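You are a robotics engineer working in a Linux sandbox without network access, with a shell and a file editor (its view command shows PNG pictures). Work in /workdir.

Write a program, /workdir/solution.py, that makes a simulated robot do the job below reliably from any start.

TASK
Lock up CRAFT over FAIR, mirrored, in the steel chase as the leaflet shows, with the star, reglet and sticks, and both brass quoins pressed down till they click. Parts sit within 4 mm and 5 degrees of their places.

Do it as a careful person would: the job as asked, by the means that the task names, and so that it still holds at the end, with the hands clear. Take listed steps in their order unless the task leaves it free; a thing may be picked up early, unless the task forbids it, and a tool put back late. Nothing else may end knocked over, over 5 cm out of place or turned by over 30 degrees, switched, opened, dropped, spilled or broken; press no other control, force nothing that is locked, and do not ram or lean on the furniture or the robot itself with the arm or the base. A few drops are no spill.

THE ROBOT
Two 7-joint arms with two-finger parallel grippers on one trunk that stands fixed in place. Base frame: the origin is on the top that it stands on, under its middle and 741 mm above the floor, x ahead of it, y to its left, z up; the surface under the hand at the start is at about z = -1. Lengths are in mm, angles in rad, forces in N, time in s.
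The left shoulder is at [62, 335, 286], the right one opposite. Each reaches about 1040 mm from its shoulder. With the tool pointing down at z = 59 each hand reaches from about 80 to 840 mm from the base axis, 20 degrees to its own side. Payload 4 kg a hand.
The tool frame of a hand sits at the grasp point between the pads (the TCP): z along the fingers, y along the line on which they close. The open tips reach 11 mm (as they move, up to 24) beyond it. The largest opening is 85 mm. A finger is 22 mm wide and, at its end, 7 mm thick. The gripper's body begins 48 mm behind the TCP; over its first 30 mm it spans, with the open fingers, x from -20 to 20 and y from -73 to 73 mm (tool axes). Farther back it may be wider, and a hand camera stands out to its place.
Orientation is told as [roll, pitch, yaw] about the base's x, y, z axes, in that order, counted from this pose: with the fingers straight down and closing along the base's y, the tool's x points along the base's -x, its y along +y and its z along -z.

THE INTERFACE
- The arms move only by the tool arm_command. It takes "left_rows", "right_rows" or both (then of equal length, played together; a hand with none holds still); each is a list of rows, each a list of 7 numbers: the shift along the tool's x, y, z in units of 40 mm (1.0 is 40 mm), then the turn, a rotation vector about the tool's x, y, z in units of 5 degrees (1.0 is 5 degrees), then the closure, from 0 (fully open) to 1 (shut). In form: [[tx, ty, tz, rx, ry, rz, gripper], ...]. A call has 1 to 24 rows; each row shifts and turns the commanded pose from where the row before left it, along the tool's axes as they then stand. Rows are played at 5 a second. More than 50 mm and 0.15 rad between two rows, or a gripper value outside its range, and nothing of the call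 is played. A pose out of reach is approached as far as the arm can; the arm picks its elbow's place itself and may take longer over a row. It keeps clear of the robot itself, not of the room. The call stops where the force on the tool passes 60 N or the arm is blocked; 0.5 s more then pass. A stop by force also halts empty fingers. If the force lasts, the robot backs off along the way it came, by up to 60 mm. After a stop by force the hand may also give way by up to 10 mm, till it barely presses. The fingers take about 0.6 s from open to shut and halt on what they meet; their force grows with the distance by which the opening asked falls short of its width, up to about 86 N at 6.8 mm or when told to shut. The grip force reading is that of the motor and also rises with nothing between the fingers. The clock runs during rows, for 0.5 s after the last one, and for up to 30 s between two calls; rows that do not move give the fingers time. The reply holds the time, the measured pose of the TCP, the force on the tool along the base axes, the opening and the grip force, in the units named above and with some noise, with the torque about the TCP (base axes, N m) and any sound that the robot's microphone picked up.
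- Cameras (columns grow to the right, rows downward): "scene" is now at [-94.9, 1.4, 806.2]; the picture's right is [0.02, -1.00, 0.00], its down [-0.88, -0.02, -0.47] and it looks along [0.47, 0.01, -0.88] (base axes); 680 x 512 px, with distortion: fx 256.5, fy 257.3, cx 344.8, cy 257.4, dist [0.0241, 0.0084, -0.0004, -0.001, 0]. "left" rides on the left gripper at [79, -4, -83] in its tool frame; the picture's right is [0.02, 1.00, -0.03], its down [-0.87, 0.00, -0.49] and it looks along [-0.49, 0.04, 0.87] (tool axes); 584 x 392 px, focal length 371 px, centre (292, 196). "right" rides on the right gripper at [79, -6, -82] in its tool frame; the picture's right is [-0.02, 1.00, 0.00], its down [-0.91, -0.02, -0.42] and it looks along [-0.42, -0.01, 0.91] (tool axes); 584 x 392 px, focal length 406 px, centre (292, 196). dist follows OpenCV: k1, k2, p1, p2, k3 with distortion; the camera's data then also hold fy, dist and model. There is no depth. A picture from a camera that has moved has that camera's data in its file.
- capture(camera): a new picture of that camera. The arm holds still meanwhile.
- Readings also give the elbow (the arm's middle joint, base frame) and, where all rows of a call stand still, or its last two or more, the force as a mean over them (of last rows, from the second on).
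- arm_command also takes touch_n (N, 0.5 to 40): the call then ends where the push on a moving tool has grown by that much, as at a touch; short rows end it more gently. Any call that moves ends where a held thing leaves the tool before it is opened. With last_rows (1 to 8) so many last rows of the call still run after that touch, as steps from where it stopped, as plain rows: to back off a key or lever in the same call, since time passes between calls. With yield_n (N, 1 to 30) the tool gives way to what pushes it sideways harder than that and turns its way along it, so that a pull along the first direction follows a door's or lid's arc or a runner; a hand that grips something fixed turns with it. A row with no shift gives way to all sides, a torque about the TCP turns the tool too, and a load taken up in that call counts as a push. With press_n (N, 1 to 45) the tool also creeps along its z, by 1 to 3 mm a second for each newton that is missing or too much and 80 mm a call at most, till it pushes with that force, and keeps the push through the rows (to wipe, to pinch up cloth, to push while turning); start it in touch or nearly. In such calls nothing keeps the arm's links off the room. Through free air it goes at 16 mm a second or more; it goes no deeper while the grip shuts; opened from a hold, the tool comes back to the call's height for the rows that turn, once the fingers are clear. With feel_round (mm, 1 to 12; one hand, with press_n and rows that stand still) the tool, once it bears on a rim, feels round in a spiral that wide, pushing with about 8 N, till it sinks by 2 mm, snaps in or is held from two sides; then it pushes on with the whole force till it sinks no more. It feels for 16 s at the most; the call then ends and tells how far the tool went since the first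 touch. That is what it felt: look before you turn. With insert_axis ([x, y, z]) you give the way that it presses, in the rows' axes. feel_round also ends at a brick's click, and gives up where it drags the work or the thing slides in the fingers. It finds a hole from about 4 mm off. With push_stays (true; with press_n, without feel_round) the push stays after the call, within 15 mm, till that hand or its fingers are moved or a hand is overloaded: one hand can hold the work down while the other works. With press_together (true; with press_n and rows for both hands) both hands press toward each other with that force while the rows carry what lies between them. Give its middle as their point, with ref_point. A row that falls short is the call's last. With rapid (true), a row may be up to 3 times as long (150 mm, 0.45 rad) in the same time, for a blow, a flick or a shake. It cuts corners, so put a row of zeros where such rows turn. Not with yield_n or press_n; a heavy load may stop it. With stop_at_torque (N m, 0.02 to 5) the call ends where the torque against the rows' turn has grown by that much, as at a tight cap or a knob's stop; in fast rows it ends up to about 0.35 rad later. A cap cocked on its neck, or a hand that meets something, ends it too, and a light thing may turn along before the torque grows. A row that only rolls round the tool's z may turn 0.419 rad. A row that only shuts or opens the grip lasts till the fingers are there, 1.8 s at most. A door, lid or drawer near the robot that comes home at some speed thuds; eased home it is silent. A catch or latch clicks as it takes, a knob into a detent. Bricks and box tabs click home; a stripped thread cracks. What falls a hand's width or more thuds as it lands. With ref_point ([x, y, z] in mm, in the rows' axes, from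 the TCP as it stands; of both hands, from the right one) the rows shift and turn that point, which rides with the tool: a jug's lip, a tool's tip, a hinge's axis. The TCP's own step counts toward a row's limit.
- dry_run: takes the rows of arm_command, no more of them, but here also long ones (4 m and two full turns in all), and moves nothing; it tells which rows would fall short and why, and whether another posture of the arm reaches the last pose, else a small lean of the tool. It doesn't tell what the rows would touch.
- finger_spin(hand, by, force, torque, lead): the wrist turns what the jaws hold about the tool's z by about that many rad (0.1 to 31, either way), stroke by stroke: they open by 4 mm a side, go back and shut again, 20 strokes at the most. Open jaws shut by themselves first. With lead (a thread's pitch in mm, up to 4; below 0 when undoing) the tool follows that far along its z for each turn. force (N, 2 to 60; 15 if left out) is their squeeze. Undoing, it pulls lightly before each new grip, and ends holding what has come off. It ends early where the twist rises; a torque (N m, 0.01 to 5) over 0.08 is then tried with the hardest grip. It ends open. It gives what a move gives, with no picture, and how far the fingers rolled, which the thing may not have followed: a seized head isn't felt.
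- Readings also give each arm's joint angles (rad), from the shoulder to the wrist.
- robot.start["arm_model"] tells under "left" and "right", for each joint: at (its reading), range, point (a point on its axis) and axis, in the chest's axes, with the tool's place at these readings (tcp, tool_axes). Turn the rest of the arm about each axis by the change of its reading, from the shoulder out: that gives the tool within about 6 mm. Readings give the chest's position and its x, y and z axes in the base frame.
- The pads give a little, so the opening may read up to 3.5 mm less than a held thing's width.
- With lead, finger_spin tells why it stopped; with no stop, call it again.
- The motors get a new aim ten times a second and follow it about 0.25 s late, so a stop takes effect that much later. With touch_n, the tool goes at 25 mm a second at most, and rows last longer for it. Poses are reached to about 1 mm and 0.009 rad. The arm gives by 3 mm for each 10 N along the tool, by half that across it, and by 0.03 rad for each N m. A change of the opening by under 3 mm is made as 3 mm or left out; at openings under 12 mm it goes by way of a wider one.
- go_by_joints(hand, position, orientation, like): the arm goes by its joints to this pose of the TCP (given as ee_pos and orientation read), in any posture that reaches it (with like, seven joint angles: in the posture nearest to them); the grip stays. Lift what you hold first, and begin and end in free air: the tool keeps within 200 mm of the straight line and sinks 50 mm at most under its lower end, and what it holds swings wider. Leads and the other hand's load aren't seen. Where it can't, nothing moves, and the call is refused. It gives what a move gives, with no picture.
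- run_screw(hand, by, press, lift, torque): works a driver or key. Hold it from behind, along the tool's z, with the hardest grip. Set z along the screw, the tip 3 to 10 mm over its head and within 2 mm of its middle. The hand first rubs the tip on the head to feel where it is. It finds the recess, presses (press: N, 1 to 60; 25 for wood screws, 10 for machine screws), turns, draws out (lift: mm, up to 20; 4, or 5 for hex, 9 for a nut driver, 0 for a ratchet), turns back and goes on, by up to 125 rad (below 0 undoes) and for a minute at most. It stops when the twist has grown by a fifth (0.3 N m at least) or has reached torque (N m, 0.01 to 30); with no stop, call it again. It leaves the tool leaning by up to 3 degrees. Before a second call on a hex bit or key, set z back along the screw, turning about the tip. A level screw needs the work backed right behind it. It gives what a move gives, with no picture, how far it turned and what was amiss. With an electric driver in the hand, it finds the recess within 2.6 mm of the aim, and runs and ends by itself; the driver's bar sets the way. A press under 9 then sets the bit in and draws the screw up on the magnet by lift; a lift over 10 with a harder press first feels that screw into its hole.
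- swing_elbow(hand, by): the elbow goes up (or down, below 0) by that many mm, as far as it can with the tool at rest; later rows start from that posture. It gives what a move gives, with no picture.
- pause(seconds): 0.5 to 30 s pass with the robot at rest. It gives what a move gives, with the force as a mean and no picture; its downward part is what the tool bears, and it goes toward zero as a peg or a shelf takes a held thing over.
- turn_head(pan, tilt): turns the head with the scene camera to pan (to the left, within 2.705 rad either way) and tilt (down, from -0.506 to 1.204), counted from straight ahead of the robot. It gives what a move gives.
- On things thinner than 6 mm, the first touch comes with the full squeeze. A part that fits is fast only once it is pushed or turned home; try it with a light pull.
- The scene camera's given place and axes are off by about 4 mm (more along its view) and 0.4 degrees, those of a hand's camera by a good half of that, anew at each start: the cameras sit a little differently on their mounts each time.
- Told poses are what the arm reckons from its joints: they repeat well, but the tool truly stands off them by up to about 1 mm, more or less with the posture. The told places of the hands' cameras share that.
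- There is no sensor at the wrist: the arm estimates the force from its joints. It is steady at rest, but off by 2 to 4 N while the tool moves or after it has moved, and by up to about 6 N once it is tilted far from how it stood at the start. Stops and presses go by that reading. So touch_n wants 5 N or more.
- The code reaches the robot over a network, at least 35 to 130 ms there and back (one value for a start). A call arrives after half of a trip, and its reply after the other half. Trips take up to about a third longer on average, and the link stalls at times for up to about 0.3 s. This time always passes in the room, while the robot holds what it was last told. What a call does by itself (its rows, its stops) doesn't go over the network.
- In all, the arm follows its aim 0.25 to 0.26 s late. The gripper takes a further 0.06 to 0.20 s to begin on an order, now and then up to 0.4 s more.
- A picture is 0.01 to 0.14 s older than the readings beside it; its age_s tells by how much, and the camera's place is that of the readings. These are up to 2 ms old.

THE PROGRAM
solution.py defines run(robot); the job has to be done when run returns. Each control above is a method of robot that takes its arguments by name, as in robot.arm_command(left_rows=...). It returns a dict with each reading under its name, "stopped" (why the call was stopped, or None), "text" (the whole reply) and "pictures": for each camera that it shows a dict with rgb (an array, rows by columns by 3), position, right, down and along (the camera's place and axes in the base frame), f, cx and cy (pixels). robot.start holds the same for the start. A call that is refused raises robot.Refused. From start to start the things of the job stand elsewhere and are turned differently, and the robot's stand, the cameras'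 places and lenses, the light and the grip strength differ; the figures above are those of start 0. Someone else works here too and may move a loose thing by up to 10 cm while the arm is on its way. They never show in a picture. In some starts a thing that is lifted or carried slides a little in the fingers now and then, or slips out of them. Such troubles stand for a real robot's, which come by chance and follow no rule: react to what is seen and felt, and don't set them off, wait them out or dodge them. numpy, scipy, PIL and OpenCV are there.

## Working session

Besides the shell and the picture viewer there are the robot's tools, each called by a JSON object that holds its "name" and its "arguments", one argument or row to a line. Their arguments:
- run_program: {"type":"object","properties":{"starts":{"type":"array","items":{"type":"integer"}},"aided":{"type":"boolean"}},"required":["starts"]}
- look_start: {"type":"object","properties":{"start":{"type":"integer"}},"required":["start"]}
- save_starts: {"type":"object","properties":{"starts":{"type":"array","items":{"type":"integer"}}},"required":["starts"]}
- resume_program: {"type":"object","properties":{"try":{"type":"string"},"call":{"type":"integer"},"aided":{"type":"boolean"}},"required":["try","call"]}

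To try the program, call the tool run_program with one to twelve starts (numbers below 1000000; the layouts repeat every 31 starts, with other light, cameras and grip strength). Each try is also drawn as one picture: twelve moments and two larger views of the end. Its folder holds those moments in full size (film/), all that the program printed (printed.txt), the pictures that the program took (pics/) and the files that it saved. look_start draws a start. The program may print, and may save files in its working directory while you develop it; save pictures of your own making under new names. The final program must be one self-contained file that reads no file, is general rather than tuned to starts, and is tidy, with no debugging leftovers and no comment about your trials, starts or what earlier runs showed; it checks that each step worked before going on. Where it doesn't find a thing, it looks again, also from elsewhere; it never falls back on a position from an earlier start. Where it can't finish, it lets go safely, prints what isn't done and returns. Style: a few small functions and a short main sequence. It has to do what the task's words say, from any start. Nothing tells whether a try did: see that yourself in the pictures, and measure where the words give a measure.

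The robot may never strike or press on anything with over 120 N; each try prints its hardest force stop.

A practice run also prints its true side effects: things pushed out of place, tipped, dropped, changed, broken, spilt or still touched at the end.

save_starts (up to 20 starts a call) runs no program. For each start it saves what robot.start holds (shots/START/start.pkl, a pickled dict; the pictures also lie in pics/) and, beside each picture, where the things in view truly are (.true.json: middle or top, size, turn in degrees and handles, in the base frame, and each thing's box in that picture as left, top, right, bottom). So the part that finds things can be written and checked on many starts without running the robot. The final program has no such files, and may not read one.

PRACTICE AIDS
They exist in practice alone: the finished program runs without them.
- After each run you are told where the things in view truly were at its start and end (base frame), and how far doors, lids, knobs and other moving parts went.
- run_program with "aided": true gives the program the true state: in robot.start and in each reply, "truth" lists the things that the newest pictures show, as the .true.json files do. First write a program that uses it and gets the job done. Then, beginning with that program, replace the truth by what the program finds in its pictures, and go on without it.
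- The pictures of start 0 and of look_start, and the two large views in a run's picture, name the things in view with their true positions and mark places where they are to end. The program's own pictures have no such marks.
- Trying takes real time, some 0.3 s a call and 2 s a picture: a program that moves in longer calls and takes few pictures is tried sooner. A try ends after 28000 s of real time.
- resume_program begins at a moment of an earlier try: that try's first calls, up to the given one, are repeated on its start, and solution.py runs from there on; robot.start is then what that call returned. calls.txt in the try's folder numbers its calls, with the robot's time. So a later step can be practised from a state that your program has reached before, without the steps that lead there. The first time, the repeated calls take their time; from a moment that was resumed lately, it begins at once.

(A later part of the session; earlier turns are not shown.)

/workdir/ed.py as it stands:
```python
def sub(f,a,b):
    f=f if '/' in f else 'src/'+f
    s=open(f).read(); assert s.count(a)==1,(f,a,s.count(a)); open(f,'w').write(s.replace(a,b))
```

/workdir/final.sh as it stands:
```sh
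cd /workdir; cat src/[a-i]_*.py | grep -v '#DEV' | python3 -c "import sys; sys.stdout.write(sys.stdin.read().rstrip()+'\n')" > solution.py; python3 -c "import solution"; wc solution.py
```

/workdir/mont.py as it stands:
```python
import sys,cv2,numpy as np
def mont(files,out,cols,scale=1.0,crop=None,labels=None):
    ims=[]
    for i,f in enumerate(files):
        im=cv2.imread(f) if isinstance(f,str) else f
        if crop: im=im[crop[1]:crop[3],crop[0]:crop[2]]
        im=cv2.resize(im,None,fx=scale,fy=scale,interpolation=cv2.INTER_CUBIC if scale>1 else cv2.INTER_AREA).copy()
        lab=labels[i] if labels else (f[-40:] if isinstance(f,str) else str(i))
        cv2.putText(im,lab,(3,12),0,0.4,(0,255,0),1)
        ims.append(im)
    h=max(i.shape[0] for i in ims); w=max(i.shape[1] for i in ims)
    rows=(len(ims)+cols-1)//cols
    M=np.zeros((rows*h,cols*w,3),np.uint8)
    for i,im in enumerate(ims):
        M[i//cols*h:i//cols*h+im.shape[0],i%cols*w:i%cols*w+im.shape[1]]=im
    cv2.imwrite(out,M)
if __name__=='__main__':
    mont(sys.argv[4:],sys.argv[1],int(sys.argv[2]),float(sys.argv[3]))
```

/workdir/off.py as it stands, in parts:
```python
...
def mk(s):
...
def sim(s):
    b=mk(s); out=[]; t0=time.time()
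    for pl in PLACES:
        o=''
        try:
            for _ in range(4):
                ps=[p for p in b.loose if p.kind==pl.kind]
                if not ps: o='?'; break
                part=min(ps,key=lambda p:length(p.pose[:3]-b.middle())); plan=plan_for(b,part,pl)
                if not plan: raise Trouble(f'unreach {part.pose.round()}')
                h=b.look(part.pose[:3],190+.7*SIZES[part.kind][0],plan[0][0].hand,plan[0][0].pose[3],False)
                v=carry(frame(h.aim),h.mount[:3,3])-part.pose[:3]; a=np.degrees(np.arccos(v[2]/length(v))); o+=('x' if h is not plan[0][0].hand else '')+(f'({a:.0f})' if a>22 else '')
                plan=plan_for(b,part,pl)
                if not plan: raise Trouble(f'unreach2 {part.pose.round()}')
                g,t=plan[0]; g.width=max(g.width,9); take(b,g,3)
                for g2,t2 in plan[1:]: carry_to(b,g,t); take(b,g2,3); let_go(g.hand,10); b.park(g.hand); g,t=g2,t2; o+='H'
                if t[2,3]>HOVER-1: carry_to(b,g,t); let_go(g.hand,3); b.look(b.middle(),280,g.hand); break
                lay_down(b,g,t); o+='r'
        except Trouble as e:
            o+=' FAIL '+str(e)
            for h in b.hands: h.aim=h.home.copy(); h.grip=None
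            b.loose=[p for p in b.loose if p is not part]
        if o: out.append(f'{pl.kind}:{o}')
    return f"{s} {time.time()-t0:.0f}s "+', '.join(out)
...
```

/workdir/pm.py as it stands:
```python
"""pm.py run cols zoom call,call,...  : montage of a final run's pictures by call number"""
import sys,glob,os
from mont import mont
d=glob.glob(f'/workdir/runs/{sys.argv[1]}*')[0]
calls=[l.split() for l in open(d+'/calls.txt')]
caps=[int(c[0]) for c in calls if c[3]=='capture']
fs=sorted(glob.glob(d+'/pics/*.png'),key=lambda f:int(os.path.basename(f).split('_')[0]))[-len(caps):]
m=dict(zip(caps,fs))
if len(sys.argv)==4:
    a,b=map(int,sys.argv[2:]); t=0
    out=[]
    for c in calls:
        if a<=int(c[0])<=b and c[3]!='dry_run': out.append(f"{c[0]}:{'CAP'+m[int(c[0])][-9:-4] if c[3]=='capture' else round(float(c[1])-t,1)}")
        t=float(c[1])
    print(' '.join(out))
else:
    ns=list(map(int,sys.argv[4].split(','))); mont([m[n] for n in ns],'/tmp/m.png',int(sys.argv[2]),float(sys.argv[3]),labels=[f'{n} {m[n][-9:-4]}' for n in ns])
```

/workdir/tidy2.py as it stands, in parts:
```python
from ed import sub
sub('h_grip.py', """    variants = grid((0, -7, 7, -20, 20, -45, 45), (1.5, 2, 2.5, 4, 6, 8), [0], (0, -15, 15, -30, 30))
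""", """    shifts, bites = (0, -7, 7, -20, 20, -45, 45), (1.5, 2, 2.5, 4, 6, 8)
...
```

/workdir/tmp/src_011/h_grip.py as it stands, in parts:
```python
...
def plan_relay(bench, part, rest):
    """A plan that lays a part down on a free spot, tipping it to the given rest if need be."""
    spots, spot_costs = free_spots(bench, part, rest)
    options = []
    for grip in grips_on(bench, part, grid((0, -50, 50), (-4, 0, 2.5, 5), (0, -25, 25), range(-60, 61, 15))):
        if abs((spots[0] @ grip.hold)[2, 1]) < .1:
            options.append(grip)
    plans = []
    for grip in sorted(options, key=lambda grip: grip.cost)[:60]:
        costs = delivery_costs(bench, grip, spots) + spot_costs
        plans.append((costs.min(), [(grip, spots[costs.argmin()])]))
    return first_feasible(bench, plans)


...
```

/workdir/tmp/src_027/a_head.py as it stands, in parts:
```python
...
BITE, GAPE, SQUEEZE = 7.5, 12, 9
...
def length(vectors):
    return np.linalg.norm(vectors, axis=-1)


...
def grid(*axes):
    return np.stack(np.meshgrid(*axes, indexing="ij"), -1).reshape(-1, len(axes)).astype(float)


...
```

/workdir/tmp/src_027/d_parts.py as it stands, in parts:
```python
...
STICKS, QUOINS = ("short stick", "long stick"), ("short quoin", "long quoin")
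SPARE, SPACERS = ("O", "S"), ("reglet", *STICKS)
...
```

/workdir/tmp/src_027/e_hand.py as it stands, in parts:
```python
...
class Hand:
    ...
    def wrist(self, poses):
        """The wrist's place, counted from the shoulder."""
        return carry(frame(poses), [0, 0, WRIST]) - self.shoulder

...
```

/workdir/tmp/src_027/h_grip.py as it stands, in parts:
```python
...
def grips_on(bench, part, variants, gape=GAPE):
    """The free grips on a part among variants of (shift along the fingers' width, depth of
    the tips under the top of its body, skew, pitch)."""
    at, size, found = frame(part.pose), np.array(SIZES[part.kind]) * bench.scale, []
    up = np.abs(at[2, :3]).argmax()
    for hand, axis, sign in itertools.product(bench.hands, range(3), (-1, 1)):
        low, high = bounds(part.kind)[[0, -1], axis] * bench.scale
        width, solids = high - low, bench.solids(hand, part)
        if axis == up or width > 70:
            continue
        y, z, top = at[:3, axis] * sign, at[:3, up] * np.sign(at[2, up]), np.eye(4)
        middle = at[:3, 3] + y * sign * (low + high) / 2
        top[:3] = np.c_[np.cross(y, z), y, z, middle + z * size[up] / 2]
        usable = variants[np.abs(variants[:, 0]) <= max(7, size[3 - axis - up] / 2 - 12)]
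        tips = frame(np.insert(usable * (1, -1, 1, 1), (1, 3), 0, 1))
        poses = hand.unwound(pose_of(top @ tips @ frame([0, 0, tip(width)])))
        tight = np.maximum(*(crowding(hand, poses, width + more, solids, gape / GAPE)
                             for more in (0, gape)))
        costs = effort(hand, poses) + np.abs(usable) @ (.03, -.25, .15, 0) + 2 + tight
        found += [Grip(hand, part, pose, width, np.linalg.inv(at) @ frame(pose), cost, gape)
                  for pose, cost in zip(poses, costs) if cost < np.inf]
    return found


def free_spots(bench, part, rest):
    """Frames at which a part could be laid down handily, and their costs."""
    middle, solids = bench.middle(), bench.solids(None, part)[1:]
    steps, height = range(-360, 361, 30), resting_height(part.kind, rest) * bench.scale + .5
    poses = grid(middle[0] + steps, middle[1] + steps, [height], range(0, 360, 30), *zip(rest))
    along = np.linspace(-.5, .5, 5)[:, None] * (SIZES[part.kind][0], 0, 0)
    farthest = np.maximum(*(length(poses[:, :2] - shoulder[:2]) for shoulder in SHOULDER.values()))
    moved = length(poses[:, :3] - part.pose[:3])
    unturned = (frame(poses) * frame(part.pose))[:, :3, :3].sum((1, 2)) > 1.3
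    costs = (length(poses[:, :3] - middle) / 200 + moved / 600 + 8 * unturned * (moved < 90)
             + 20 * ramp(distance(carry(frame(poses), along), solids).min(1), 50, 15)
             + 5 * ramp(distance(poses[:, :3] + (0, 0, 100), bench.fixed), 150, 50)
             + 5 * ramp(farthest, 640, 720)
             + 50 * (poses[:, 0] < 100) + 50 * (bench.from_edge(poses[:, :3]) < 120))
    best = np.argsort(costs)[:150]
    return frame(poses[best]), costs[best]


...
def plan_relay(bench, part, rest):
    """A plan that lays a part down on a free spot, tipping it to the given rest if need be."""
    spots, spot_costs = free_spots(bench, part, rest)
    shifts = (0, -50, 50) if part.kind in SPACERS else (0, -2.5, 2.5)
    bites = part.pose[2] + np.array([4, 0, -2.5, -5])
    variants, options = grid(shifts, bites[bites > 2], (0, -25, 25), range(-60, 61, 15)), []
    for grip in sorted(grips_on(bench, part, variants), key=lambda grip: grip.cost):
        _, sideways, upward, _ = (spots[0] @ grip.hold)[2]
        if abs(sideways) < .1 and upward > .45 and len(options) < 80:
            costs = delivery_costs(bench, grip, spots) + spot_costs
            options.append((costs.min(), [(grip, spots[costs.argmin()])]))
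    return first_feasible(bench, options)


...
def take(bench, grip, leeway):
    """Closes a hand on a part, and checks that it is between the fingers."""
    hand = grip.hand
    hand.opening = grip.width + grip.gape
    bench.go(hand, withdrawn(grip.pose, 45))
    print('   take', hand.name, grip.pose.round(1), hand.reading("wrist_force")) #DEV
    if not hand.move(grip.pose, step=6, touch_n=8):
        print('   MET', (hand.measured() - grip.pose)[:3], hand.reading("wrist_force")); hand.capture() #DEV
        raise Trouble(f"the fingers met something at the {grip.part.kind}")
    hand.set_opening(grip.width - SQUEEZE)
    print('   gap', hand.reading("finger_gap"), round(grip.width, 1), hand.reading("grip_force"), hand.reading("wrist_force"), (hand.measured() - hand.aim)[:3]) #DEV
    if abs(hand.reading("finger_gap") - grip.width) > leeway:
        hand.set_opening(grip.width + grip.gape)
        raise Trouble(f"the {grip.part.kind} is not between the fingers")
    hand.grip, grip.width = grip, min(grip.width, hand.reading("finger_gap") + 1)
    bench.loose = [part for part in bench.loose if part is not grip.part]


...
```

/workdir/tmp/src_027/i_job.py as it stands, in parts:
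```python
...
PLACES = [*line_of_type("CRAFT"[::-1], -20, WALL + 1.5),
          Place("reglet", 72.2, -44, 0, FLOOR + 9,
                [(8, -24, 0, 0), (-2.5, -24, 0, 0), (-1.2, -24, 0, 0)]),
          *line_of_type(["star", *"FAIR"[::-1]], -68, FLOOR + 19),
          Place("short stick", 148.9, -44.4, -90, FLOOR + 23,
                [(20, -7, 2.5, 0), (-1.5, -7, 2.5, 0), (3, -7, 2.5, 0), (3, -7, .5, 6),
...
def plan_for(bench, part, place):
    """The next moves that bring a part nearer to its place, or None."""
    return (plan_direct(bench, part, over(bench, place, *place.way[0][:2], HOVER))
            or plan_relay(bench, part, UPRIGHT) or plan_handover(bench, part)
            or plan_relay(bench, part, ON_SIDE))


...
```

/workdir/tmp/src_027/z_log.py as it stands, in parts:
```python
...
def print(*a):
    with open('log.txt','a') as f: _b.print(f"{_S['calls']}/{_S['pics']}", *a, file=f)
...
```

{"name": "run_program", "arguments": {
  "starts": [360,353,343,347,356,364],
  "aided": false
}}

```text
start 360: the program ran to its end; ended at 1021 s after 609 calls; force stops 0; side effects: none; picture: runs/027_start360/film.png
truly, at the start (base frame, mm): letter c type block middle [312.0, -413.0, 7.0], turned -152.0 degrees; letter r type block middle [388.0, 190.0, 7.0], turned -105.0 degrees; letter a type block middle [255.0, 397.0, 7.0], turned -172.0 degrees; letter f type block middle [257.0, -193.0, 7.0], turned 5.0 degrees; letter t type block middle [359.0, -204.0, 7.0], turned 126.0 degrees; letter f type block middle [495.0, -330.0, 7.0], turned -40.0 degrees; letter a type block middle [176.0, 419.0, 7.0], turned -85.0 degrees; letter i type block middle [500.0, -440.0, 7.0], turned 63.0 degrees; letter r type block middle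 [437.0, 381.0, 7.0], turned -136.0 degrees; star type block middle [307.0, 211.0, 7.0], turned -87.0 degrees; thin red reglet middle [272.0, 331.0, 3.0], turned 173.0 degrees; short spacing stick middle [281.0, -301.0, 3.0], turned 70.0 degrees; long spacing stick middle [428.0, -49.0, 3.0], turned -96.0 degrees; short quoin middle [167.0, -162.0, 3.0], turned -18.0 degrees; long quoin middle [102.0, 124.0, 3.0], turned 131.0 degrees; letter s type block middle [472.0, -239.0, 17.0], turned -123.0 degrees
truly, at the end (base frame, mm): letter c type block middle [350.0, -8.0, 10.0], turned -97.0 degrees; letter r type block middle [354.0, 22.0, 10.0], turned -97.0 degrees; letter a type block middle [358.0, 53.0, 10.0], turned -97.0 degrees; letter f type block middle [361.0, 82.0, 10.0], turned -97.0 degrees; letter t type block middle [365.0, 108.0, 10.0], turned -97.0 degrees; letter f type block middle [302.0, -3.0, 10.0], turned -97.0 degrees; letter a type block middle [305.0, 26.0, 10.0], turned -97.0 degrees; letter i type block middle [308.0, 49.0, 10.0], turned 83.0 degrees; letter r type block middle [311.0, 72.0, 10.0], turned -97.0 degrees; star type block middle [316.0, 107.0, 10.0], turned -97.0 degrees; thin red reglet middle [333.0, 52.0, 7.0], turned -97.0 degrees; short spacing stick middle [323.0, -26.0, 7.0], turned 172.0 degrees; long spacing stick middle [282.0, 52.0, 7.0], turned -98.0 degrees; short quoin middle [320.0, -40.0, 10.0], turned -97.0 degrees; long quoin middle [268.0, 60.0, 10.0], turned 82.0 degrees; letter o type block middle [403.0, 325.0, 7.0], turned -43.0 degrees
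A step has failed: the F has left the fingers.
The forme is locked up: both quoins have clicked.

start 353: the program ran to its end; ended at 1251 s after 707 calls; force stops 0; side effects: none; picture: runs/027_start353/film.png
truly, at the start (base frame, mm): letter c type block middle [422.0, 114.0, 6.0], turned -94.0 degrees; letter r type block middle [254.0, 296.0, 6.0], turned 45.0 degrees; letter a type block middle [335.0, 289.0, 6.0], turned -140.0 degrees; letter f type block middle [305.0, 162.0, 6.0], turned 94.0 degrees; letter t type block middle [361.0, -261.0, 6.0], turned 14.0 degrees; letter f type block middle [360.0, -404.0, 6.0], turned -94.0 degrees; letter a type block middle [294.0, -234.0, 6.0], turned 160.0 degrees; letter i type block middle [73.0, -65.0, 6.0], turned 167.0 degrees; letter r type block middle [462.0, -411.0, 6.0], turned 73.0 degrees; star type block middle [161.0, -319.0, 6.0], turned 176.0 degrees; thin red reglet middle [384.0, -34.0, 2.0], turned -96.0 degrees; short spacing stick middle [474.0, 196.0, 2.0], turned -1.0 degrees; long spacing stick middle [314.0, 450.0, 2.0], turned -161.0 degrees; short quoin middle [109.0, -184.0, 2.0], turned 76.0 degrees; long quoin middle [209.0, -382.0, 2.0], turned 11.0 degrees; poster leaflet middle [546.0, -80.0, 134.0], turned -97.0 degrees
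truly, at the end (base frame, mm): letter c type block middle [280.0, -116.0, 10.0], turned -97.0 degrees; letter r type block middle [284.0, -85.0, 10.0], turned -97.0 degrees; letter a type block middle [233.0, -81.0, 10.0], turned -97.0 degrees; letter f type block middle [292.0, -21.0, 10.0], turned -97.0 degrees; letter t type block middle [295.0, 6.0, 10.0], turned -97.0 degrees; letter f type block middle [229.0, -111.0, 10.0], turned -97.0 degrees; letter a type block middle [288.0, -51.0, 10.0], turned -97.0 degrees; letter i type block middle [236.0, -56.0, 10.0], turned 83.0 degrees; letter r type block middle [239.0, -32.0, 10.0], turned -97.0 degrees; star type block middle [244.0, 5.0, 10.0], turned 173.0 degrees; thin red reglet middle [262.0, -53.0, 6.0], turned -97.0 degrees; short spacing stick middle [252.0, -135.0, 6.0], turned -8.0 degrees; long spacing stick middle [208.0, -54.0, 6.0], turned 82.0 degrees; short quoin middle [249.0, -151.0, 10.0], turned 83.0 degrees; long quoin middle [193.0, -45.0, 10.0], turned -97.0 degrees; letter s type block middle [340.0, -336.0, 17.0], turned -94.0 degrees
A step has failed: the R has left the fingers.
A step has failed: the R has left the fingers.
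A step has failed: the short quoin has left the fingers.
The forme is locked up: both quoins have clicked.

start 343: the program ran to its end; ended at 989 s after 553 calls; force stops 0; side effects: none; picture: runs/027_start343/film.png
truly, at the start (base frame, mm): letter c type block middle [463.0, -8.0, 10.0], turned -123.0 degrees; letter r type block middle [476.0, -470.0, 10.0], turned -4.0 degrees; letter a type block middle [359.0, 45.0, 10.0], turned -134.0 degrees; letter f type block middle [211.0, -255.0, 10.0], turned -67.0 degrees; letter f type block middle [524.0, -276.0, 10.0], turned 4.0 degrees; letter a type block middle [107.0, 214.0, 10.0], turned 22.0 degrees; letter i type block middle [428.0, -531.0, 10.0], turned 134.0 degrees; letter r type block middle [399.0, -413.0, 10.0], turned 135.0 degrees; star type block middle [254.0, 71.0, 10.0], turned -172.0 degrees; thin red reglet middle [425.0, 179.0, 6.0], turned -172.0 degrees; short spacing stick middle [292.0, -437.0, 6.0], turned -128.0 degrees; long spacing stick middle [475.0, -166.0, 6.0], turned -96.0 degrees; short quoin middle [147.0, -148.0, 6.0], turned 168.0 degrees; long quoin middle [375.0, 240.0, 6.0], turned 93.0 degrees; letter o type block middle [432.0, 65.0, 9.0], turned -49.0 degrees; letter s type block middle [468.0, -377.0, 9.0], turned -97.0 degrees
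truly, at the end (base frame, mm): letter c type block middle [385.0, -220.0, 14.0], turned -84.0 degrees; letter r type block middle [322.0, -143.0, 14.0], turned -84.0 degrees; letter a type block middle [378.0, -151.0, 14.0], turned -84.0 degrees; letter f type block middle [374.0, -119.0, 14.0], turned -84.0 degrees; letter t type block middle [371.0, -89.0, 14.0], turned -84.0 degrees; letter f type block middle [331.0, -228.0, 14.0], turned -84.0 degrees; letter a type block middle [328.0, -195.0, 14.0], turned -84.0 degrees; letter i type block middle [325.0, -169.0, 14.0], turned 96.0 degrees; letter r type block middle [382.0, -187.0, 14.0], turned -84.0 degrees; star type block middle [317.0, -103.0, 14.0], turned -174.0 degrees; thin red reglet middle [351.0, -159.0, 10.0], turned -84.0 degrees; short spacing stick middle [360.0, -248.0, 10.0], turned -172.0 degrees; long spacing stick middle [295.0, -173.0, 10.0], turned -84.0 degrees; short quoin middle [362.0, -264.0, 14.0], turned 96.0 degrees; long quoin middle [277.0, -167.0, 14.0], turned -84.0 degrees; letter s type block middle [468.0, -377.0, 9.0], turned -97.0 degrees
A step has failed: the I is not in its place.
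The forme is locked up: both quoins have clicked.

start 347: the program ran to its end; ended at 763 s after 440 calls; force stops 0; side effects: none; picture: runs/027_start347/film.png
truly, at the start (base frame, mm): letter c type block middle [212.0, -35.0, 3.0], turned 86.0 degrees; letter r type block middle [148.0, -236.0, 3.0], turned 141.0 degrees; letter a type block middle [669.0, 13.0, 3.0], turned 179.0 degrees; letter f type block middle [257.0, 30.0, 3.0], turned 111.0 degrees; letter t type block middle [350.0, 147.0, 3.0], turned 109.0 degrees; letter f type block middle [646.0, 236.0, 3.0], turned -41.0 degrees; letter a type block middle [302.0, -146.0, 3.0], turned -176.0 degrees; letter i type block middle [228.0, 108.0, 3.0], turned -42.0 degrees; letter r type block middle [627.0, -42.0, 3.0], turned -169.0 degrees; star type block middle [738.0, 205.0, 3.0], turned 69.0 degrees; thin red reglet middle [587.0, -131.0, -1.0], turned -180.0 degrees; short spacing stick middle [155.0, 84.0, -1.0], turned -84.0 degrees; long spacing stick middle [898.0, 50.0, -1.0], turned 92.0 degrees; short quoin middle [782.0, 17.0, -1.0], turned 34.0 degrees; long quoin middle [808.0, -130.0, -1.0], turned -9.0 degrees; poster leaflet middle [484.0, -291.0, 116.0], turned -179.0 degrees
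truly, at the end (base frame, mm): letter c type block middle [428.0, -44.0, 7.0], turned -178.0 degrees; letter r type block middle [503.0, 9.0, 7.0], turned -178.0 degrees; letter a type block middle [492.0, -42.0, 7.0], turned -178.0 degrees; letter f type block middle [425.0, 6.0, 7.0], turned -178.0 degrees; letter t type block middle [549.0, -40.0, 7.0], turned -178.0 degrees; letter f type block middle [522.0, -41.0, 7.0], turned -178.0 degrees; letter a type block middle [455.0, 8.0, 7.0], turned -178.0 degrees; letter i type block middle [480.0, 8.0, 7.0], turned 2.0 degrees; letter r type block middle [459.0, -43.0, 7.0], turned -178.0 degrees; star type block middle [540.0, 11.0, 7.0], turned 92.0 degrees; thin red reglet middle [486.0, -17.0, 3.0], turned -178.0 degrees; short spacing stick middle [403.0, -19.0, 3.0], turned -88.0 degrees; long spacing stick middle [920.0, 20.0, -1.0], turned 93.0 degrees; short quoin middle [782.0, 17.0, -1.0], turned 34.0 degrees; long quoin middle [808.0, -130.0, -1.0], turned -9.0 degrees; poster leaflet middle [484.0, -291.0, 116.0], turned -179.0 degrees
A step has failed: the fingers met something at the long stick.
A step has failed: the fingers met something at the long stick.
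A step has failed: the fingers met something at the long stick.
A step has failed: the long stick cannot be reached.
A step has failed: the long stick cannot be reached.
A step has failed: the long stick cannot be reached.
Not done, since the long stick cannot be reached. Not in place: long stick, short quoin, long quoin.

start 356: the program ran to its end; ended at 1095 s after 652 calls; force stops 0; side effects: none; picture: runs/027_start356/film.png
truly, at the start (base frame, mm): letter c type block middle [273.0, 136.0, 8.0], turned -139.0 degrees; letter r type block middle [440.0, -543.0, 8.0], turned 74.0 degrees; letter a type block middle [325.0, 96.0, 8.0], turned -34.0 degrees; letter f type block middle [496.0, -399.0, 8.0], turned -45.0 degrees; letter t type block middle [475.0, 67.0, 8.0], turned 165.0 degrees; letter f type block middle [251.0, -530.0, 8.0], turned -15.0 degrees; letter a type block middle [127.0, 47.0, 8.0], turned 58.0 degrees; letter i type block middle [430.0, 23.0, 8.0], turned 101.0 degrees; letter r type block middle [137.0, -283.0, 8.0], turned -83.0 degrees; star type block middle [397.0, -305.0, 8.0], turned -86.0 degrees; thin red reglet middle [338.0, 216.0, 5.0], turned 4.0 degrees; short spacing stick middle [416.0, -455.0, 5.0], turned -86.0 degrees; long spacing stick middle [457.0, -107.0, 5.0], turned -94.0 degrees; short quoin middle [205.0, -333.0, 5.0], turned 125.0 degrees; long quoin middle [251.0, 294.0, 5.0], turned 50.0 degrees; letter s type block middle [414.0, -366.0, 14.0], turned 93.0 degrees
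truly, at the end (base frame, mm): letter c type block middle [354.0, -162.0, 12.0], turned -93.0 degrees; letter r type block middle [355.0, -133.0, 12.0], turned -93.0 degrees; letter a type block middle [356.0, -102.0, 12.0], turned -93.0 degrees; letter f type block middle [358.0, -74.0, 12.0], turned -93.0 degrees; letter t type block middle [359.0, -48.0, 12.0], turned -93.0 degrees; letter f type block middle [307.0, -162.0, 12.0], turned -93.0 degrees; letter a type block middle [308.0, -133.0, 12.0], turned -93.0 degrees; letter i type block middle [309.0, -110.0, 12.0], turned 87.0 degrees; letter r type block middle [310.0, -88.0, 12.0], turned -93.0 degrees; star type block middle [311.0, -53.0, 12.0], turned -93.0 degrees; thin red reglet middle [333.0, -105.0, 9.0], turned 87.0 degrees; short spacing stick middle [329.0, -182.0, 9.0], turned -3.0 degrees; long spacing stick middle [282.0, -110.0, 9.0], turned -93.0 degrees; short quoin middle [328.0, -196.0, 12.0], turned 87.0 degrees; long quoin middle [268.0, -103.0, 12.0], turned -92.0 degrees; letter s type block middle [414.0, -366.0, 14.0], turned 93.0 degrees
A step has failed: the short quoin has left the fingers.
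The forme is locked up: both quoins have clicked.

start 364: the program ran to its end; ended at 1014 s after 597 calls; force stops 0; side effects: none; picture: runs/027_start364/film.png
truly, at the start (base frame, mm): letter c type block middle [88.0, -117.0, 3.0], turned 151.0 degrees; letter r type block middle [116.0, 109.0, 3.0], turned 2.0 degrees; letter f type block middle [310.0, -290.0, 3.0], turned -86.0 degrees; letter t type block middle [306.0, 196.0, 3.0], turned -43.0 degrees; letter f type block middle [483.0, -111.0, 3.0], turned -3.0 degrees; letter a type block middle [248.0, 303.0, 3.0], turned -105.0 degrees; letter i type block middle [146.0, 340.0, 3.0], turned 55.0 degrees; letter r type block middle [418.0, -275.0, 3.0], turned 172.0 degrees; star type block middle [405.0, -365.0, 3.0], turned 151.0 degrees; thin red reglet middle [419.0, 72.0, 0.0], turned -81.0 degrees; short spacing stick middle [458.0, 393.0, 0.0], turned -175.0 degrees; long spacing stick middle [316.0, 339.0, 0.0], turned -6.0 degrees; short quoin middle [323.0, -147.0, 0.0], turned -171.0 degrees; long quoin middle [227.0, -170.0, 0.0], turned 159.0 degrees; poster leaflet middle [568.0, 116.0, 115.0], turned -94.0 degrees; letter o type block middle [429.0, 262.0, 14.0], turned -107.0 degrees
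truly, at the end (base frame, mm): letter c type block middle [307.0, -18.0, 7.0], turned -97.0 degrees; letter r type block middle [310.0, 11.0, 7.0], turned -97.0 degrees; letter a type block middle [263.0, 15.0, 7.0], turned -97.0 degrees; letter f type block middle [259.0, -14.0, 7.0], turned -97.0 degrees; letter t type block middle [321.0, 96.0, 7.0], turned -97.0 degrees; letter f type block middle [318.0, 70.0, 7.0], turned -97.0 degrees; letter a type block middle [314.0, 42.0, 7.0], turned -97.0 degrees; letter i type block middle [266.0, 38.0, 7.0], turned 83.0 degrees; letter r type block middle [269.0, 60.0, 7.0], turned -97.0 degrees; star type block middle [273.0, 95.0, 7.0], turned 173.0 degrees; thin red reglet middle [290.0, 41.0, 4.0], turned -97.0 degrees; short spacing stick middle [280.0, -36.0, 4.0], turned 172.0 degrees; long spacing stick middle [239.0, 41.0, 4.0], turned -97.0 degrees; short quoin middle [278.0, -51.0, 7.0], turned -97.0 degrees; long quoin middle [226.0, 49.0, 7.0], turned 83.0 degrees; letter o type block middle [429.0, 262.0, 14.0], turned -107.0 degrees
A step has failed: the star has left the fingers.
The forme is locked up: both quoins have clicked.
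```

```bash
cd /workdir && python3 pm.py 027_start347 375 440
```

```text
375:1.4 377:1.1 378:4.0 379:1.2 382:4.0 383:CAP_left 386:2.0 387:2.4 388:1.7 390:5.5 391:1.0 394:5.4 395:0.8 396:CAP_left 399:2.0 400:2.4 401:1.6 403:5.5 404:1.2 407:5.4 408:0.8 409:CAP_left 412:2.0 413:2.7 414:1.5 416:5.5 417:1.2 420:5.6 421:0.8 422:CAP_left 424:5.3 425:0.8 427:5.4 428:5.4 429:3.6 430:CAPright 432:5.4 433:2.6 435:5.4 436:1.0 437:CAP_left 439:5.5 440:1.0
```

View /workdir/runs/027_start347/film.png

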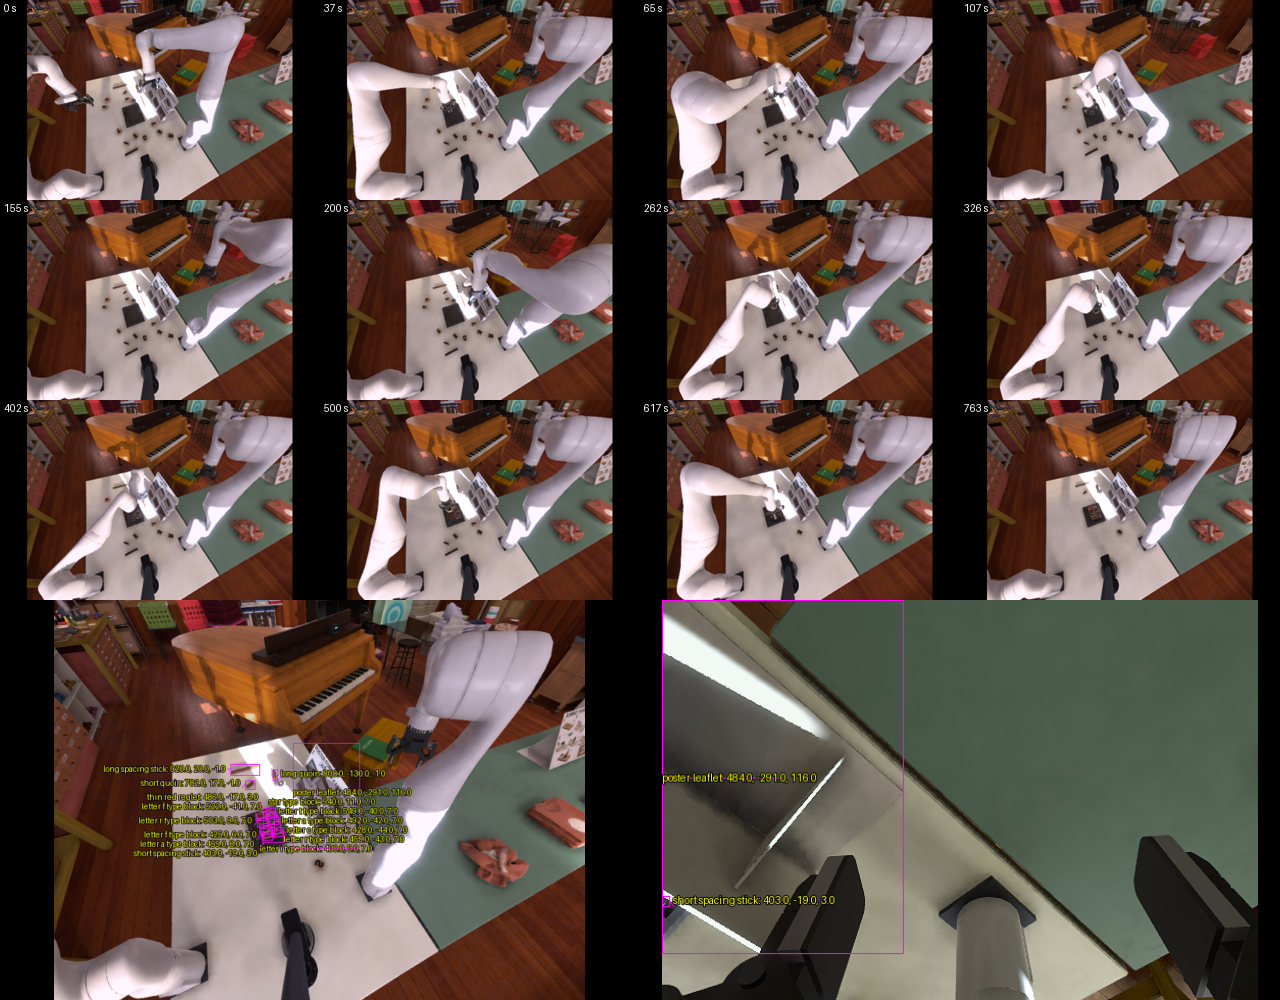

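```bash
cd /workdir && python3 pm.py 027_start347 3 0.9 383,396,409,422,430,437; ls runs | grep -E "start(6|37|68|99|130|161|192|223|254|285|316)$"; grep -A22 "long stick 0" runs/019_start254/log.txt | cut -c1-220
```

```text
019_start254
551/106 long stick 0 928.9
552/106   plan [('left', [888.0, 69.0, 25.0, 117.0, 0.0, 60.0], 12.4, [452.0, 143.0, 26.0, 205.0, -0.0, 60.0])]
555/107    saw [('long stick', [898, 50, 92, 0, 0], 339, True, 196)]
556/107   plan [('left', [889.0, 69.0, 25.0, 117.0, 0.0, 60.0], 12.4, [452.0, 143.0, 26.0, 205.0, -0.0, 60.0])]
559/107 TROUBLE the fingers met something at the long stick
563/107 long stick 1 949.8
564/107   plan [('left', [889.0, 69.0, 23.0, 117.0, 0.0, 60.0], 12.4, [422.0, 143.0, 23.0, 205.0, -0.0, 60.0])]
567/108    saw [('long stick', [907, 37, 92, 0, 0], 350, True, 202)]
568/108   plan [('left', [896.0, 106.0, 25.0, 116.0, 0.0, 60.0], 12.4, [408.0, 277.0, 26.0, 85.0, 0.0, 60.0])]
572/108    gap 12.4 12.4 64.1 [-0.7  1.1  2.3] [0.09 0.34 0.48]
580/109   plan [('left', [381.0, 212.0, 35.0, 60.0, 0.0, 0.0], 12.4, [468.0, 61.0, 79.0, 182.0, 0.0, 0.0])]
583/110    saw [('long stick', [404, 189, 86, 0, 0], 273, True, 158)]
584/110   plan [('left', [404.0, 189.0, 35.0, 86.0, 0.0, 0.0], 12.4, [468.0, 61.0, 79.0, 182.0, 0.0, 0.0])]
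587/111    saw [('long stick', [403, 190, 86, 0, 0], 325, True, 188)]
588/111   plan [('left', [403.0, 190.0, 35.0, 266.0, 0.0, 0.0], 12.4, [468.0, 61.0, 79.0, 182.0, 0.0, 0.0])]
592/111    gap 12.4 12.4 67.1 [-0.9  0.1  2.6] [-0.33  0.42  0.66]
597/113    held [ 2.38 -0.67  0.  ] 1.0 104
597/113    chase [ 0.02 -0.52  0.24] 0.58
598/113    down True 0.4 [0.81 0.28 0.1 ]
599/113    slide True [ 0.2  -3.31 -0.3 ] [ 0.32 -1.6   0.53]
600/113    slide True [ 0.6   0.08 -0.7 ] [-0.13  0.21  1.23]
601/113    slide True [ 0.49 -0.22  0.1 ] [-0.36  0.47  0.8 ]
602/113    slide True [ 1.91  0.34 -0.2 ] [0.33 0.26 0.4 ]
```

View /tmp/m.png

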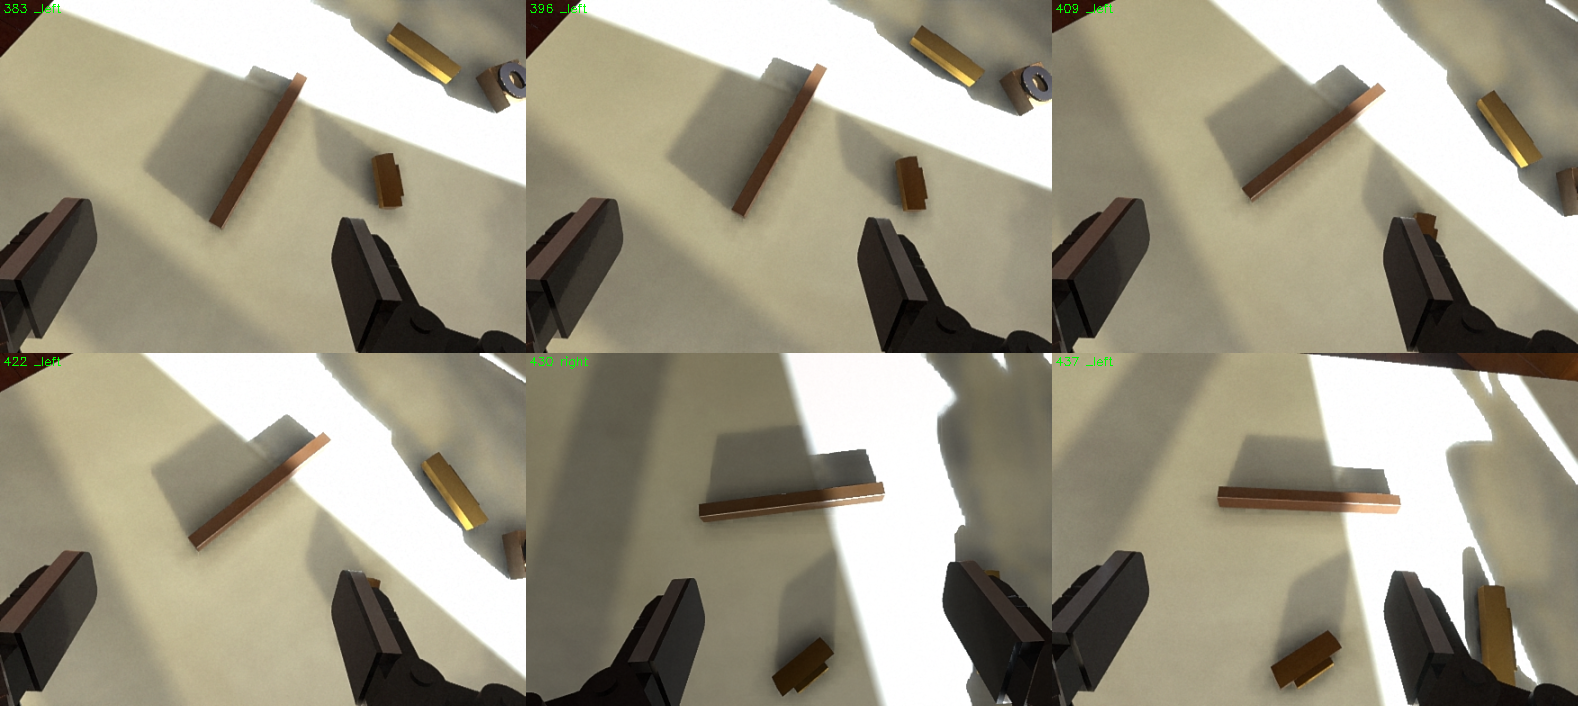

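```bash
cd /workdir && diff -rq src tmp/src_027; grep -B3 "fingers met something" runs/0{19,23,24}*/log.txt | grep -v "^--" | cut -c6-230 | tail -24
```

```text
019_start254/log.txt-552/106   plan [('left', [888.0, 69.0, 25.0, 117.0, 0.0, 60.0], 12.4, [452.0, 143.0, 26.0, 205.0, -0.0, 60.0])]
019_start254/log.txt-555/107    saw [('long stick', [898, 50, 92, 0, 0], 339, True, 196)]
019_start254/log.txt-556/107   plan [('left', [889.0, 69.0, 25.0, 117.0, 0.0, 60.0], 12.4, [452.0, 143.0, 26.0, 205.0, -0.0, 60.0])]
019_start254/log.txt:559/107 TROUBLE the fingers met something at the long stick
019_start276/log.txt-538/102    CHECK I [  10.64   -2.35    0.   -176.13    0.      0.  ] 65
019_start276/log.txt-538/102    pick out 28
019_start276/log.txt-544/102    by right [320.  28.  45. 186.   0.   0.] 5 [-0.    0.    7.56]
019_start276/log.txt:547/102 TROUBLE the fingers met something at the I
024_start308/log.txt-463/73   plan [('left', [234.0, -228.0, 29.0, -62.0, 0.0, -15.0], 22.2, [386.0, 141.0, 86.0, 180.0, 45.0, -15.0]), ('right', [334.0, 112.0, 84.0, 360.0, 45.0, -15.0], 15.8, [334.0, 128.0, 31.0, 360.0, 0.0
024_start308/log.txt-467/74    saw [('long quoin', [244, -252, 118, 90, 0], 206, True, 144)]
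024_start308/log.txt-472/74   plan [('left', [235.0, -227.0, 29.0, -62.0, 0.0, -15.0], 22.2, [386.0, 141.0, 86.0, 180.0, 45.0, -15.0]), ('right', [334.0, 112.0, 84.0, 360.0, 45.0, -15.0], 15.8, [334.0, 128.0, 31.0, 360.0, 0.0
024_start308/log.txt:476/74 TROUBLE the fingers met something at the long quoin
```

```bash
cd /workdir && python3 - <<'EOF'
from ed import sub
sub('h_grip.py', """    shifts = (0, -50, 50) if part.kind in SPACERS else (0, -2.5, 2.5)
    bites = part.pose[2] + np.array([4, 0, -2.5, -5])
    variants, options = grid(shifts, bites[bites > 2], (0, -25, 25), range(-60, 61, 15)), []
    for grip in sorted(grips_on(bench, part, variants), key=lambda grip: grip.cost):
""", """    options = []
    for grip in sorted(slanting_grips(bench, part), key=lambda grip: grip.cost):
""")
sub('h_grip.py', '''def free_spots(bench, part, rest):
''', '''def slanting_grips(bench, part):
    """Grips from many directions; fingers that come askew open wider and turn the part."""
    shifts = (0, -50, 50) if part.kind in SPACERS else (0, -2.5, 2.5)
    skews = (0, -25, 25, -45, 45) if part.kind in SPACERS else (0, -25, 25)
    bites = [bite for bite in part.pose[2] + (4, 0, -2.5, -5) if bite > 2]
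    return [grip for skew in skews for grip in grips_on(
        bench, part, grid(shifts, bites, [skew], range(-60, 61, 15)), GAPE + 1.3 * abs(skew))]


def free_spots(bench, part, rest):
''')
sub('h_grip.py', "solids, gape / GAPE)", "solids, min(1, gape / GAPE))")
sub('h_grip.py', "    hand.opening = grip.width + grip.gape\n", "    hand.opening = min(85, grip.width + grip.gape)\n")
sub('./off.py', "g,t=plan[0]; g.width", "g,t=plan[0]; o+=f'[skew{(g.gape-12)/1.3:.0f} {g.pose.round().astype(int).tolist()}]' if g.gape>12 else ''; g.width")
EOF
time python3 off.py | grep "skew\|FAIL"
cat > t46.py <<'EOF'
from off import *
for xy in ((898,50),(920,20),(950,50),(960,0),(990,60),(900,-50)):
    b=mk(6); part=[p for p in b.loose if p.kind=='long stick'][0]; part.pose[:2]=xy
    b.loose=[p for p in b.loose if p.kind in SPARE+QUOINS or p is part]; t=time.time()
    plan=plan_for(b,part,PLACES[12]); print(xy,round(time.time()-t),plan and [(g.hand.name,g.pose.round(),g.gape,length(g.hand.wrist(g.pose)).round()) for g,t in plan])
EOF
python3 t46.py
```

```text
6 11s R:(38)r, long stick:[skew25 [888, 69, 25, 117, 0, 60]]r, short quoin:r, long quoin:(42)Hr
(898, 50) 1 [('left', array([888.,  69.,  25., 117.,   0.,  60.]), 44.5, np.float64(715.0))]
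(920, 20) 1 [('left', array([907.,  32.,  28., 137.,   0.,  45.]), 70.5, np.float64(704.0))]
(950, 50) 0 [('left', array([934.,  64.,  25., 137.,   0.,  60.]), 70.5, np.float64(691.0))]
(960, 0) 0 [('left', array([944.,  14.,  25., 137.,   0.,  60.]), 70.5, np.float64(709.0))]
(990, 60) 0 [('left', array([973., 124.,  25., 137.,   0.,  60.]), 70.5, np.float64(725.0))]
(900, -50) 1 [('left', array([887., -38.,  28., 137.,   0.,  45.]), 70.5, np.float64(703.0))]
real	2m47.153s
user	5m26.648s
sys	0m0.428s
```

```bash
cd /workdir && sh final.sh && python3 lint.py && rm -rf tmp/src_028 && cp -r src tmp/src_028
```

```text
 1613  9760 76818 solution.py
attrs never read set()
long [] triple blank False
['            print(f"A step has failed: {trouble}.")', '        print("The forme is locked up: both quoins have clicked.")', '        print(f"Not done, since {trouble}. Not in place: {missing}.")']
[(22, 'grips_on'), (23, '__init__'), (23, 'find_parts'), (23, 'locate'), (23, 'search'), (24, 'calibrate'), (24, 'fit_chase'), (32, 'route')]
```

{"name": "run_program", "arguments": {
  "starts": [378,366,359],
  "aided": false
}}

```text
start 378: the program ran to its end; ended at 981 s after 556 calls; force stops 0; side effects: none; picture: runs/028_start378/film.png
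truly, at the start (base frame, mm): letter c type block middle [212.0, -35.0, 3.0], turned 86.0 degrees; letter r type block middle [148.0, -236.0, 3.0], turned 141.0 degrees; letter a type block middle [669.0, 13.0, 3.0], turned 179.0 degrees; letter f type block middle [257.0, 30.0, 3.0], turned 111.0 degrees; letter t type block middle [350.0, 147.0, 3.0], turned 109.0 degrees; letter f type block middle [646.0, 236.0, 3.0], turned -41.0 degrees; letter a type block middle [302.0, -146.0, 3.0], turned -176.0 degrees; letter i type block middle [228.0, 108.0, 3.0], turned -42.0 degrees; letter r type block middle [627.0, -42.0, 3.0], turned -169.0 degrees; star type block middle [738.0, 205.0, 3.0], turned 69.0 degrees; thin red reglet middle [587.0, -131.0, -1.0], turned -180.0 degrees; short spacing stick middle [155.0, 84.0, -1.0], turned -84.0 degrees; long spacing stick middle [898.0, 50.0, -1.0], turned 92.0 degrees; short quoin middle [782.0, 17.0, -1.0], turned 34.0 degrees; long quoin middle [808.0, -130.0, -1.0], turned -9.0 degrees; poster leaflet middle [484.0, -291.0, 116.0], turned -179.0 degrees
truly, at the end (base frame, mm): letter c type block middle [426.0, -37.0, 7.0], turned -179.0 degrees; letter r type block middle [502.0, 14.0, 7.0], turned -179.0 degrees; letter a type block middle [490.0, -36.0, 7.0], turned -179.0 degrees; letter f type block middle [424.0, 13.0, 7.0], turned -179.0 degrees; letter t type block middle [547.0, -35.0, 7.0], turned -179.0 degrees; letter f type block middle [520.0, -35.0, 7.0], turned -179.0 degrees; letter a type block middle [454.0, 13.0, 7.0], turned -179.0 degrees; letter i type block middle [478.0, 14.0, 7.0], turned 1.0 degrees; letter r type block middle [457.0, -37.0, 7.0], turned -179.0 degrees; star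 type block middle [539.0, 15.0, 7.0], turned 91.0 degrees; thin red reglet middle [485.0, -11.0, 3.0], turned -179.0 degrees; short spacing stick middle [403.0, -12.0, 3.0], turned -90.0 degrees; long spacing stick middle [477.0, 42.0, 3.0], turned -179.0 degrees; short quoin middle [388.0, -12.0, 6.0], turned 1.0 degrees; long quoin middle [483.0, 57.0, 6.0], turned -179.0 degrees; poster leaflet middle [484.0, -291.0, 116.0], turned -179.0 degrees
A step has failed: the I is not between the fingers.
A step has failed: the short quoin has left the fingers.
The forme is locked up: both quoins have clicked.

start 366: the program ran to its end; ended at 1202 s after 675 calls; force stops 0; side effects: none; picture: runs/028_start366/film.png
truly, at the start (base frame, mm): letter c type block middle [336.0, 211.0, 11.0], turned -30.0 degrees; letter r type block middle [244.0, 378.0, 11.0], turned -140.0 degrees; letter a type block middle [452.0, -304.0, 11.0], turned 111.0 degrees; letter f type block middle [442.0, 213.0, 11.0], turned -24.0 degrees; letter t type block middle [135.0, 132.0, 11.0], turned -118.0 degrees; letter f type block middle [108.0, 219.0, 11.0], turned 125.0 degrees; letter a type block middle [233.0, -155.0, 11.0], turned 3.0 degrees; letter i type block middle [335.0, -131.0, 11.0], turned 158.0 degrees; letter r type block middle [187.0, -299.0, 11.0], turned 148.0 degrees; star type block middle [84.0, -84.0, 11.0], turned -36.0 degrees; thin red reglet middle [419.0, -17.0, 8.0], turned 87.0 degrees; short spacing stick middle [388.0, 413.0, 8.0], turned -148.0 degrees; long spacing stick middle [374.0, 348.0, 8.0], turned -7.0 degrees; short quoin middle [156.0, -81.0, 8.0], turned 66.0 degrees; long quoin middle [487.0, -396.0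, 8.0], turned -26.0 degrees; poster leaflet middle [590.0, -11.0, 137.0], turned -90.0 degrees
truly, at the end (base frame, mm): letter c type block middle [350.0, -15.0, 15.0], turned -98.0 degrees; letter r type block middle [354.0, 14.0, 15.0], turned -98.0 degrees; letter a type block middle [306.0, 19.0, 15.0], turned -98.0 degrees; letter f type block middle [363.0, 75.0, 15.0], turned -98.0 degrees; letter t type block middle [366.0, 100.0, 15.0], turned -98.0 degrees; letter f type block middle [302.0, -10.0, 15.0], turned -98.0 degrees; letter a type block middle [359.0, 46.0, 15.0], turned -98.0 degrees; letter i type block middle [309.0, 43.0, 15.0], turned 82.0 degrees; letter r type block middle [313.0, 65.0, 15.0], turned -98.0 degrees; star type block middle [318.0, 100.0, 15.0], turned 82.0 degrees; thin red reglet middle [334.0, 45.0, 11.0], turned 82.0 degrees; short spacing stick middle [322.0, -33.0, 11.0], turned 172.0 degrees; long spacing stick middle [283.0, 45.0, 11.0], turned -99.0 degrees; short quoin middle [320.0, -47.0, 14.0], turned 82.0 degrees; long quoin middle [269.0, 54.0, 14.0], turned 82.0 degrees; letter s type block middle [339.0, -248.0, 15.0], turned 130.0 degrees
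A step has failed: the T is not between the fingers.
A step has failed: the T has left the fingers.
A step has failed: the R has left the fingers.
A step has failed: the F has left the fingers.
The forme is locked up: both quoins have clicked.

start 359: the program ran to its end; ended at 1275 s after 855 calls; force stops 0; side effects: none; picture: runs/028_start359/film.png
truly, at the start (base frame, mm): letter c type block middle [635.0, -280.0, 7.0], turned 132.0 degrees; letter r type block middle [274.0, 376.0, 7.0], turned 72.0 degrees; letter a type block middle [553.0, -297.0, 7.0], turned 175.0 degrees; letter f type block middle [293.0, -272.0, 7.0], turned -83.0 degrees; letter t type block middle [399.0, 327.0, 7.0], turned 108.0 degrees; letter f type block middle [176.0, 279.0, 7.0], turned 82.0 degrees; letter a type block middle [241.0, 186.0, 7.0], turned -12.0 degrees; letter i type block middle [413.0, 145.0, 7.0], turned -179.0 degrees; letter r type block middle [602.0, -158.0, 7.0], turned -177.0 degrees; star type block middle [240.0, -223.0, 7.0], turned -87.0 degrees; thin red reglet middle [231.0, 426.0, 4.0], turned 11.0 degrees; short spacing stick middle [233.0, -398.0, 4.0], turned -171.0 degrees; long spacing stick middle [457.0, 23.0, 4.0], turned -92.0 degrees; short quoin middle [194.0, 119.0, 4.0], turned 152.0 degrees; long quoin middle [514.0, -196.0, 6.0], turned 85.0 degrees; poster leaflet middle [596.0, 100.0, 127.0], turned -89.0 degrees
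truly, at the end (base frame, mm): letter c type block middle [371.0, -42.0, 11.0], turned -84.0 degrees; letter r type block middle [368.0, -13.0, 11.0], turned -84.0 degrees; letter a type block middle [321.0, -20.0, 11.0], turned -84.0 degrees; letter f type block middle [324.0, -48.0, 11.0], turned -84.0 degrees; letter t type block middle [359.0, 72.0, 11.0], turned -84.0 degrees; letter f type block middle [362.0, 46.0, 11.0], turned -84.0 degrees; letter a type block middle [365.0, 18.0, 11.0], turned -84.0 degrees; letter i type block middle [319.0, 3.0, 11.0], turned 96.0 degrees; letter r type block middle [316.0, 25.0, 11.0], turned -84.0 degrees; star type block middle [313.0, 60.0, 11.0], turned -84.0 degrees; thin red reglet middle [342.0, 11.0, 7.0], turned 96.0 degrees; short spacing stick middle [349.0, -66.0, 7.0], turned -174.0 degrees; long spacing stick middle [293.0, -2.0, 7.0], turned -84.0 degrees; short quoin middle [350.0, -80.0, 10.0], turned 96.0 degrees; long quoin middle [277.0, 4.0, 10.0], turned 96.0 degrees; letter s type block middle [467.0, -290.0, 18.0], turned -73.0 degrees
A step has failed: the reglet is not between the fingers.
A step has failed: the star has left the fingers.
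A step has failed: the star does not come to lie handily.
A step has failed: the R has left the fingers.
The forme is locked up: both quoins have clicked.
```

```bash
cd /workdir && python3 pm.py 028_start359 270 600 | tr ' ' '\n' | grep CAP | tr '\n' ' '; python3 pm.py 028_start359 6 0.45 $(python3 pm.py 028_start359 290 590 | tr ' ' '\n' | grep CAP | cut -d: -f1 | head -42 | paste -sd,)
```

```text
270:CAP_left 283:CAP_left 290:CAPright 299:CAPright 312:CAPright 320:CAP_left 337:CAPright 340:CAPright 343:CAPright 346:CAPright 349:CAPright 352:CAPright 355:CAPright 370:CAPright 374:CAPright 409:CAPright 444:CAPright 479:CAPright 514:CAPright 544:CAPright 547:CAPright 550:CAPright 553:CAPright 556:CAPright 559:CAPright 562:CAPright 566:CAPright 575:CAPright 584:CAPright 589:CAPright 593:CAPright 
```

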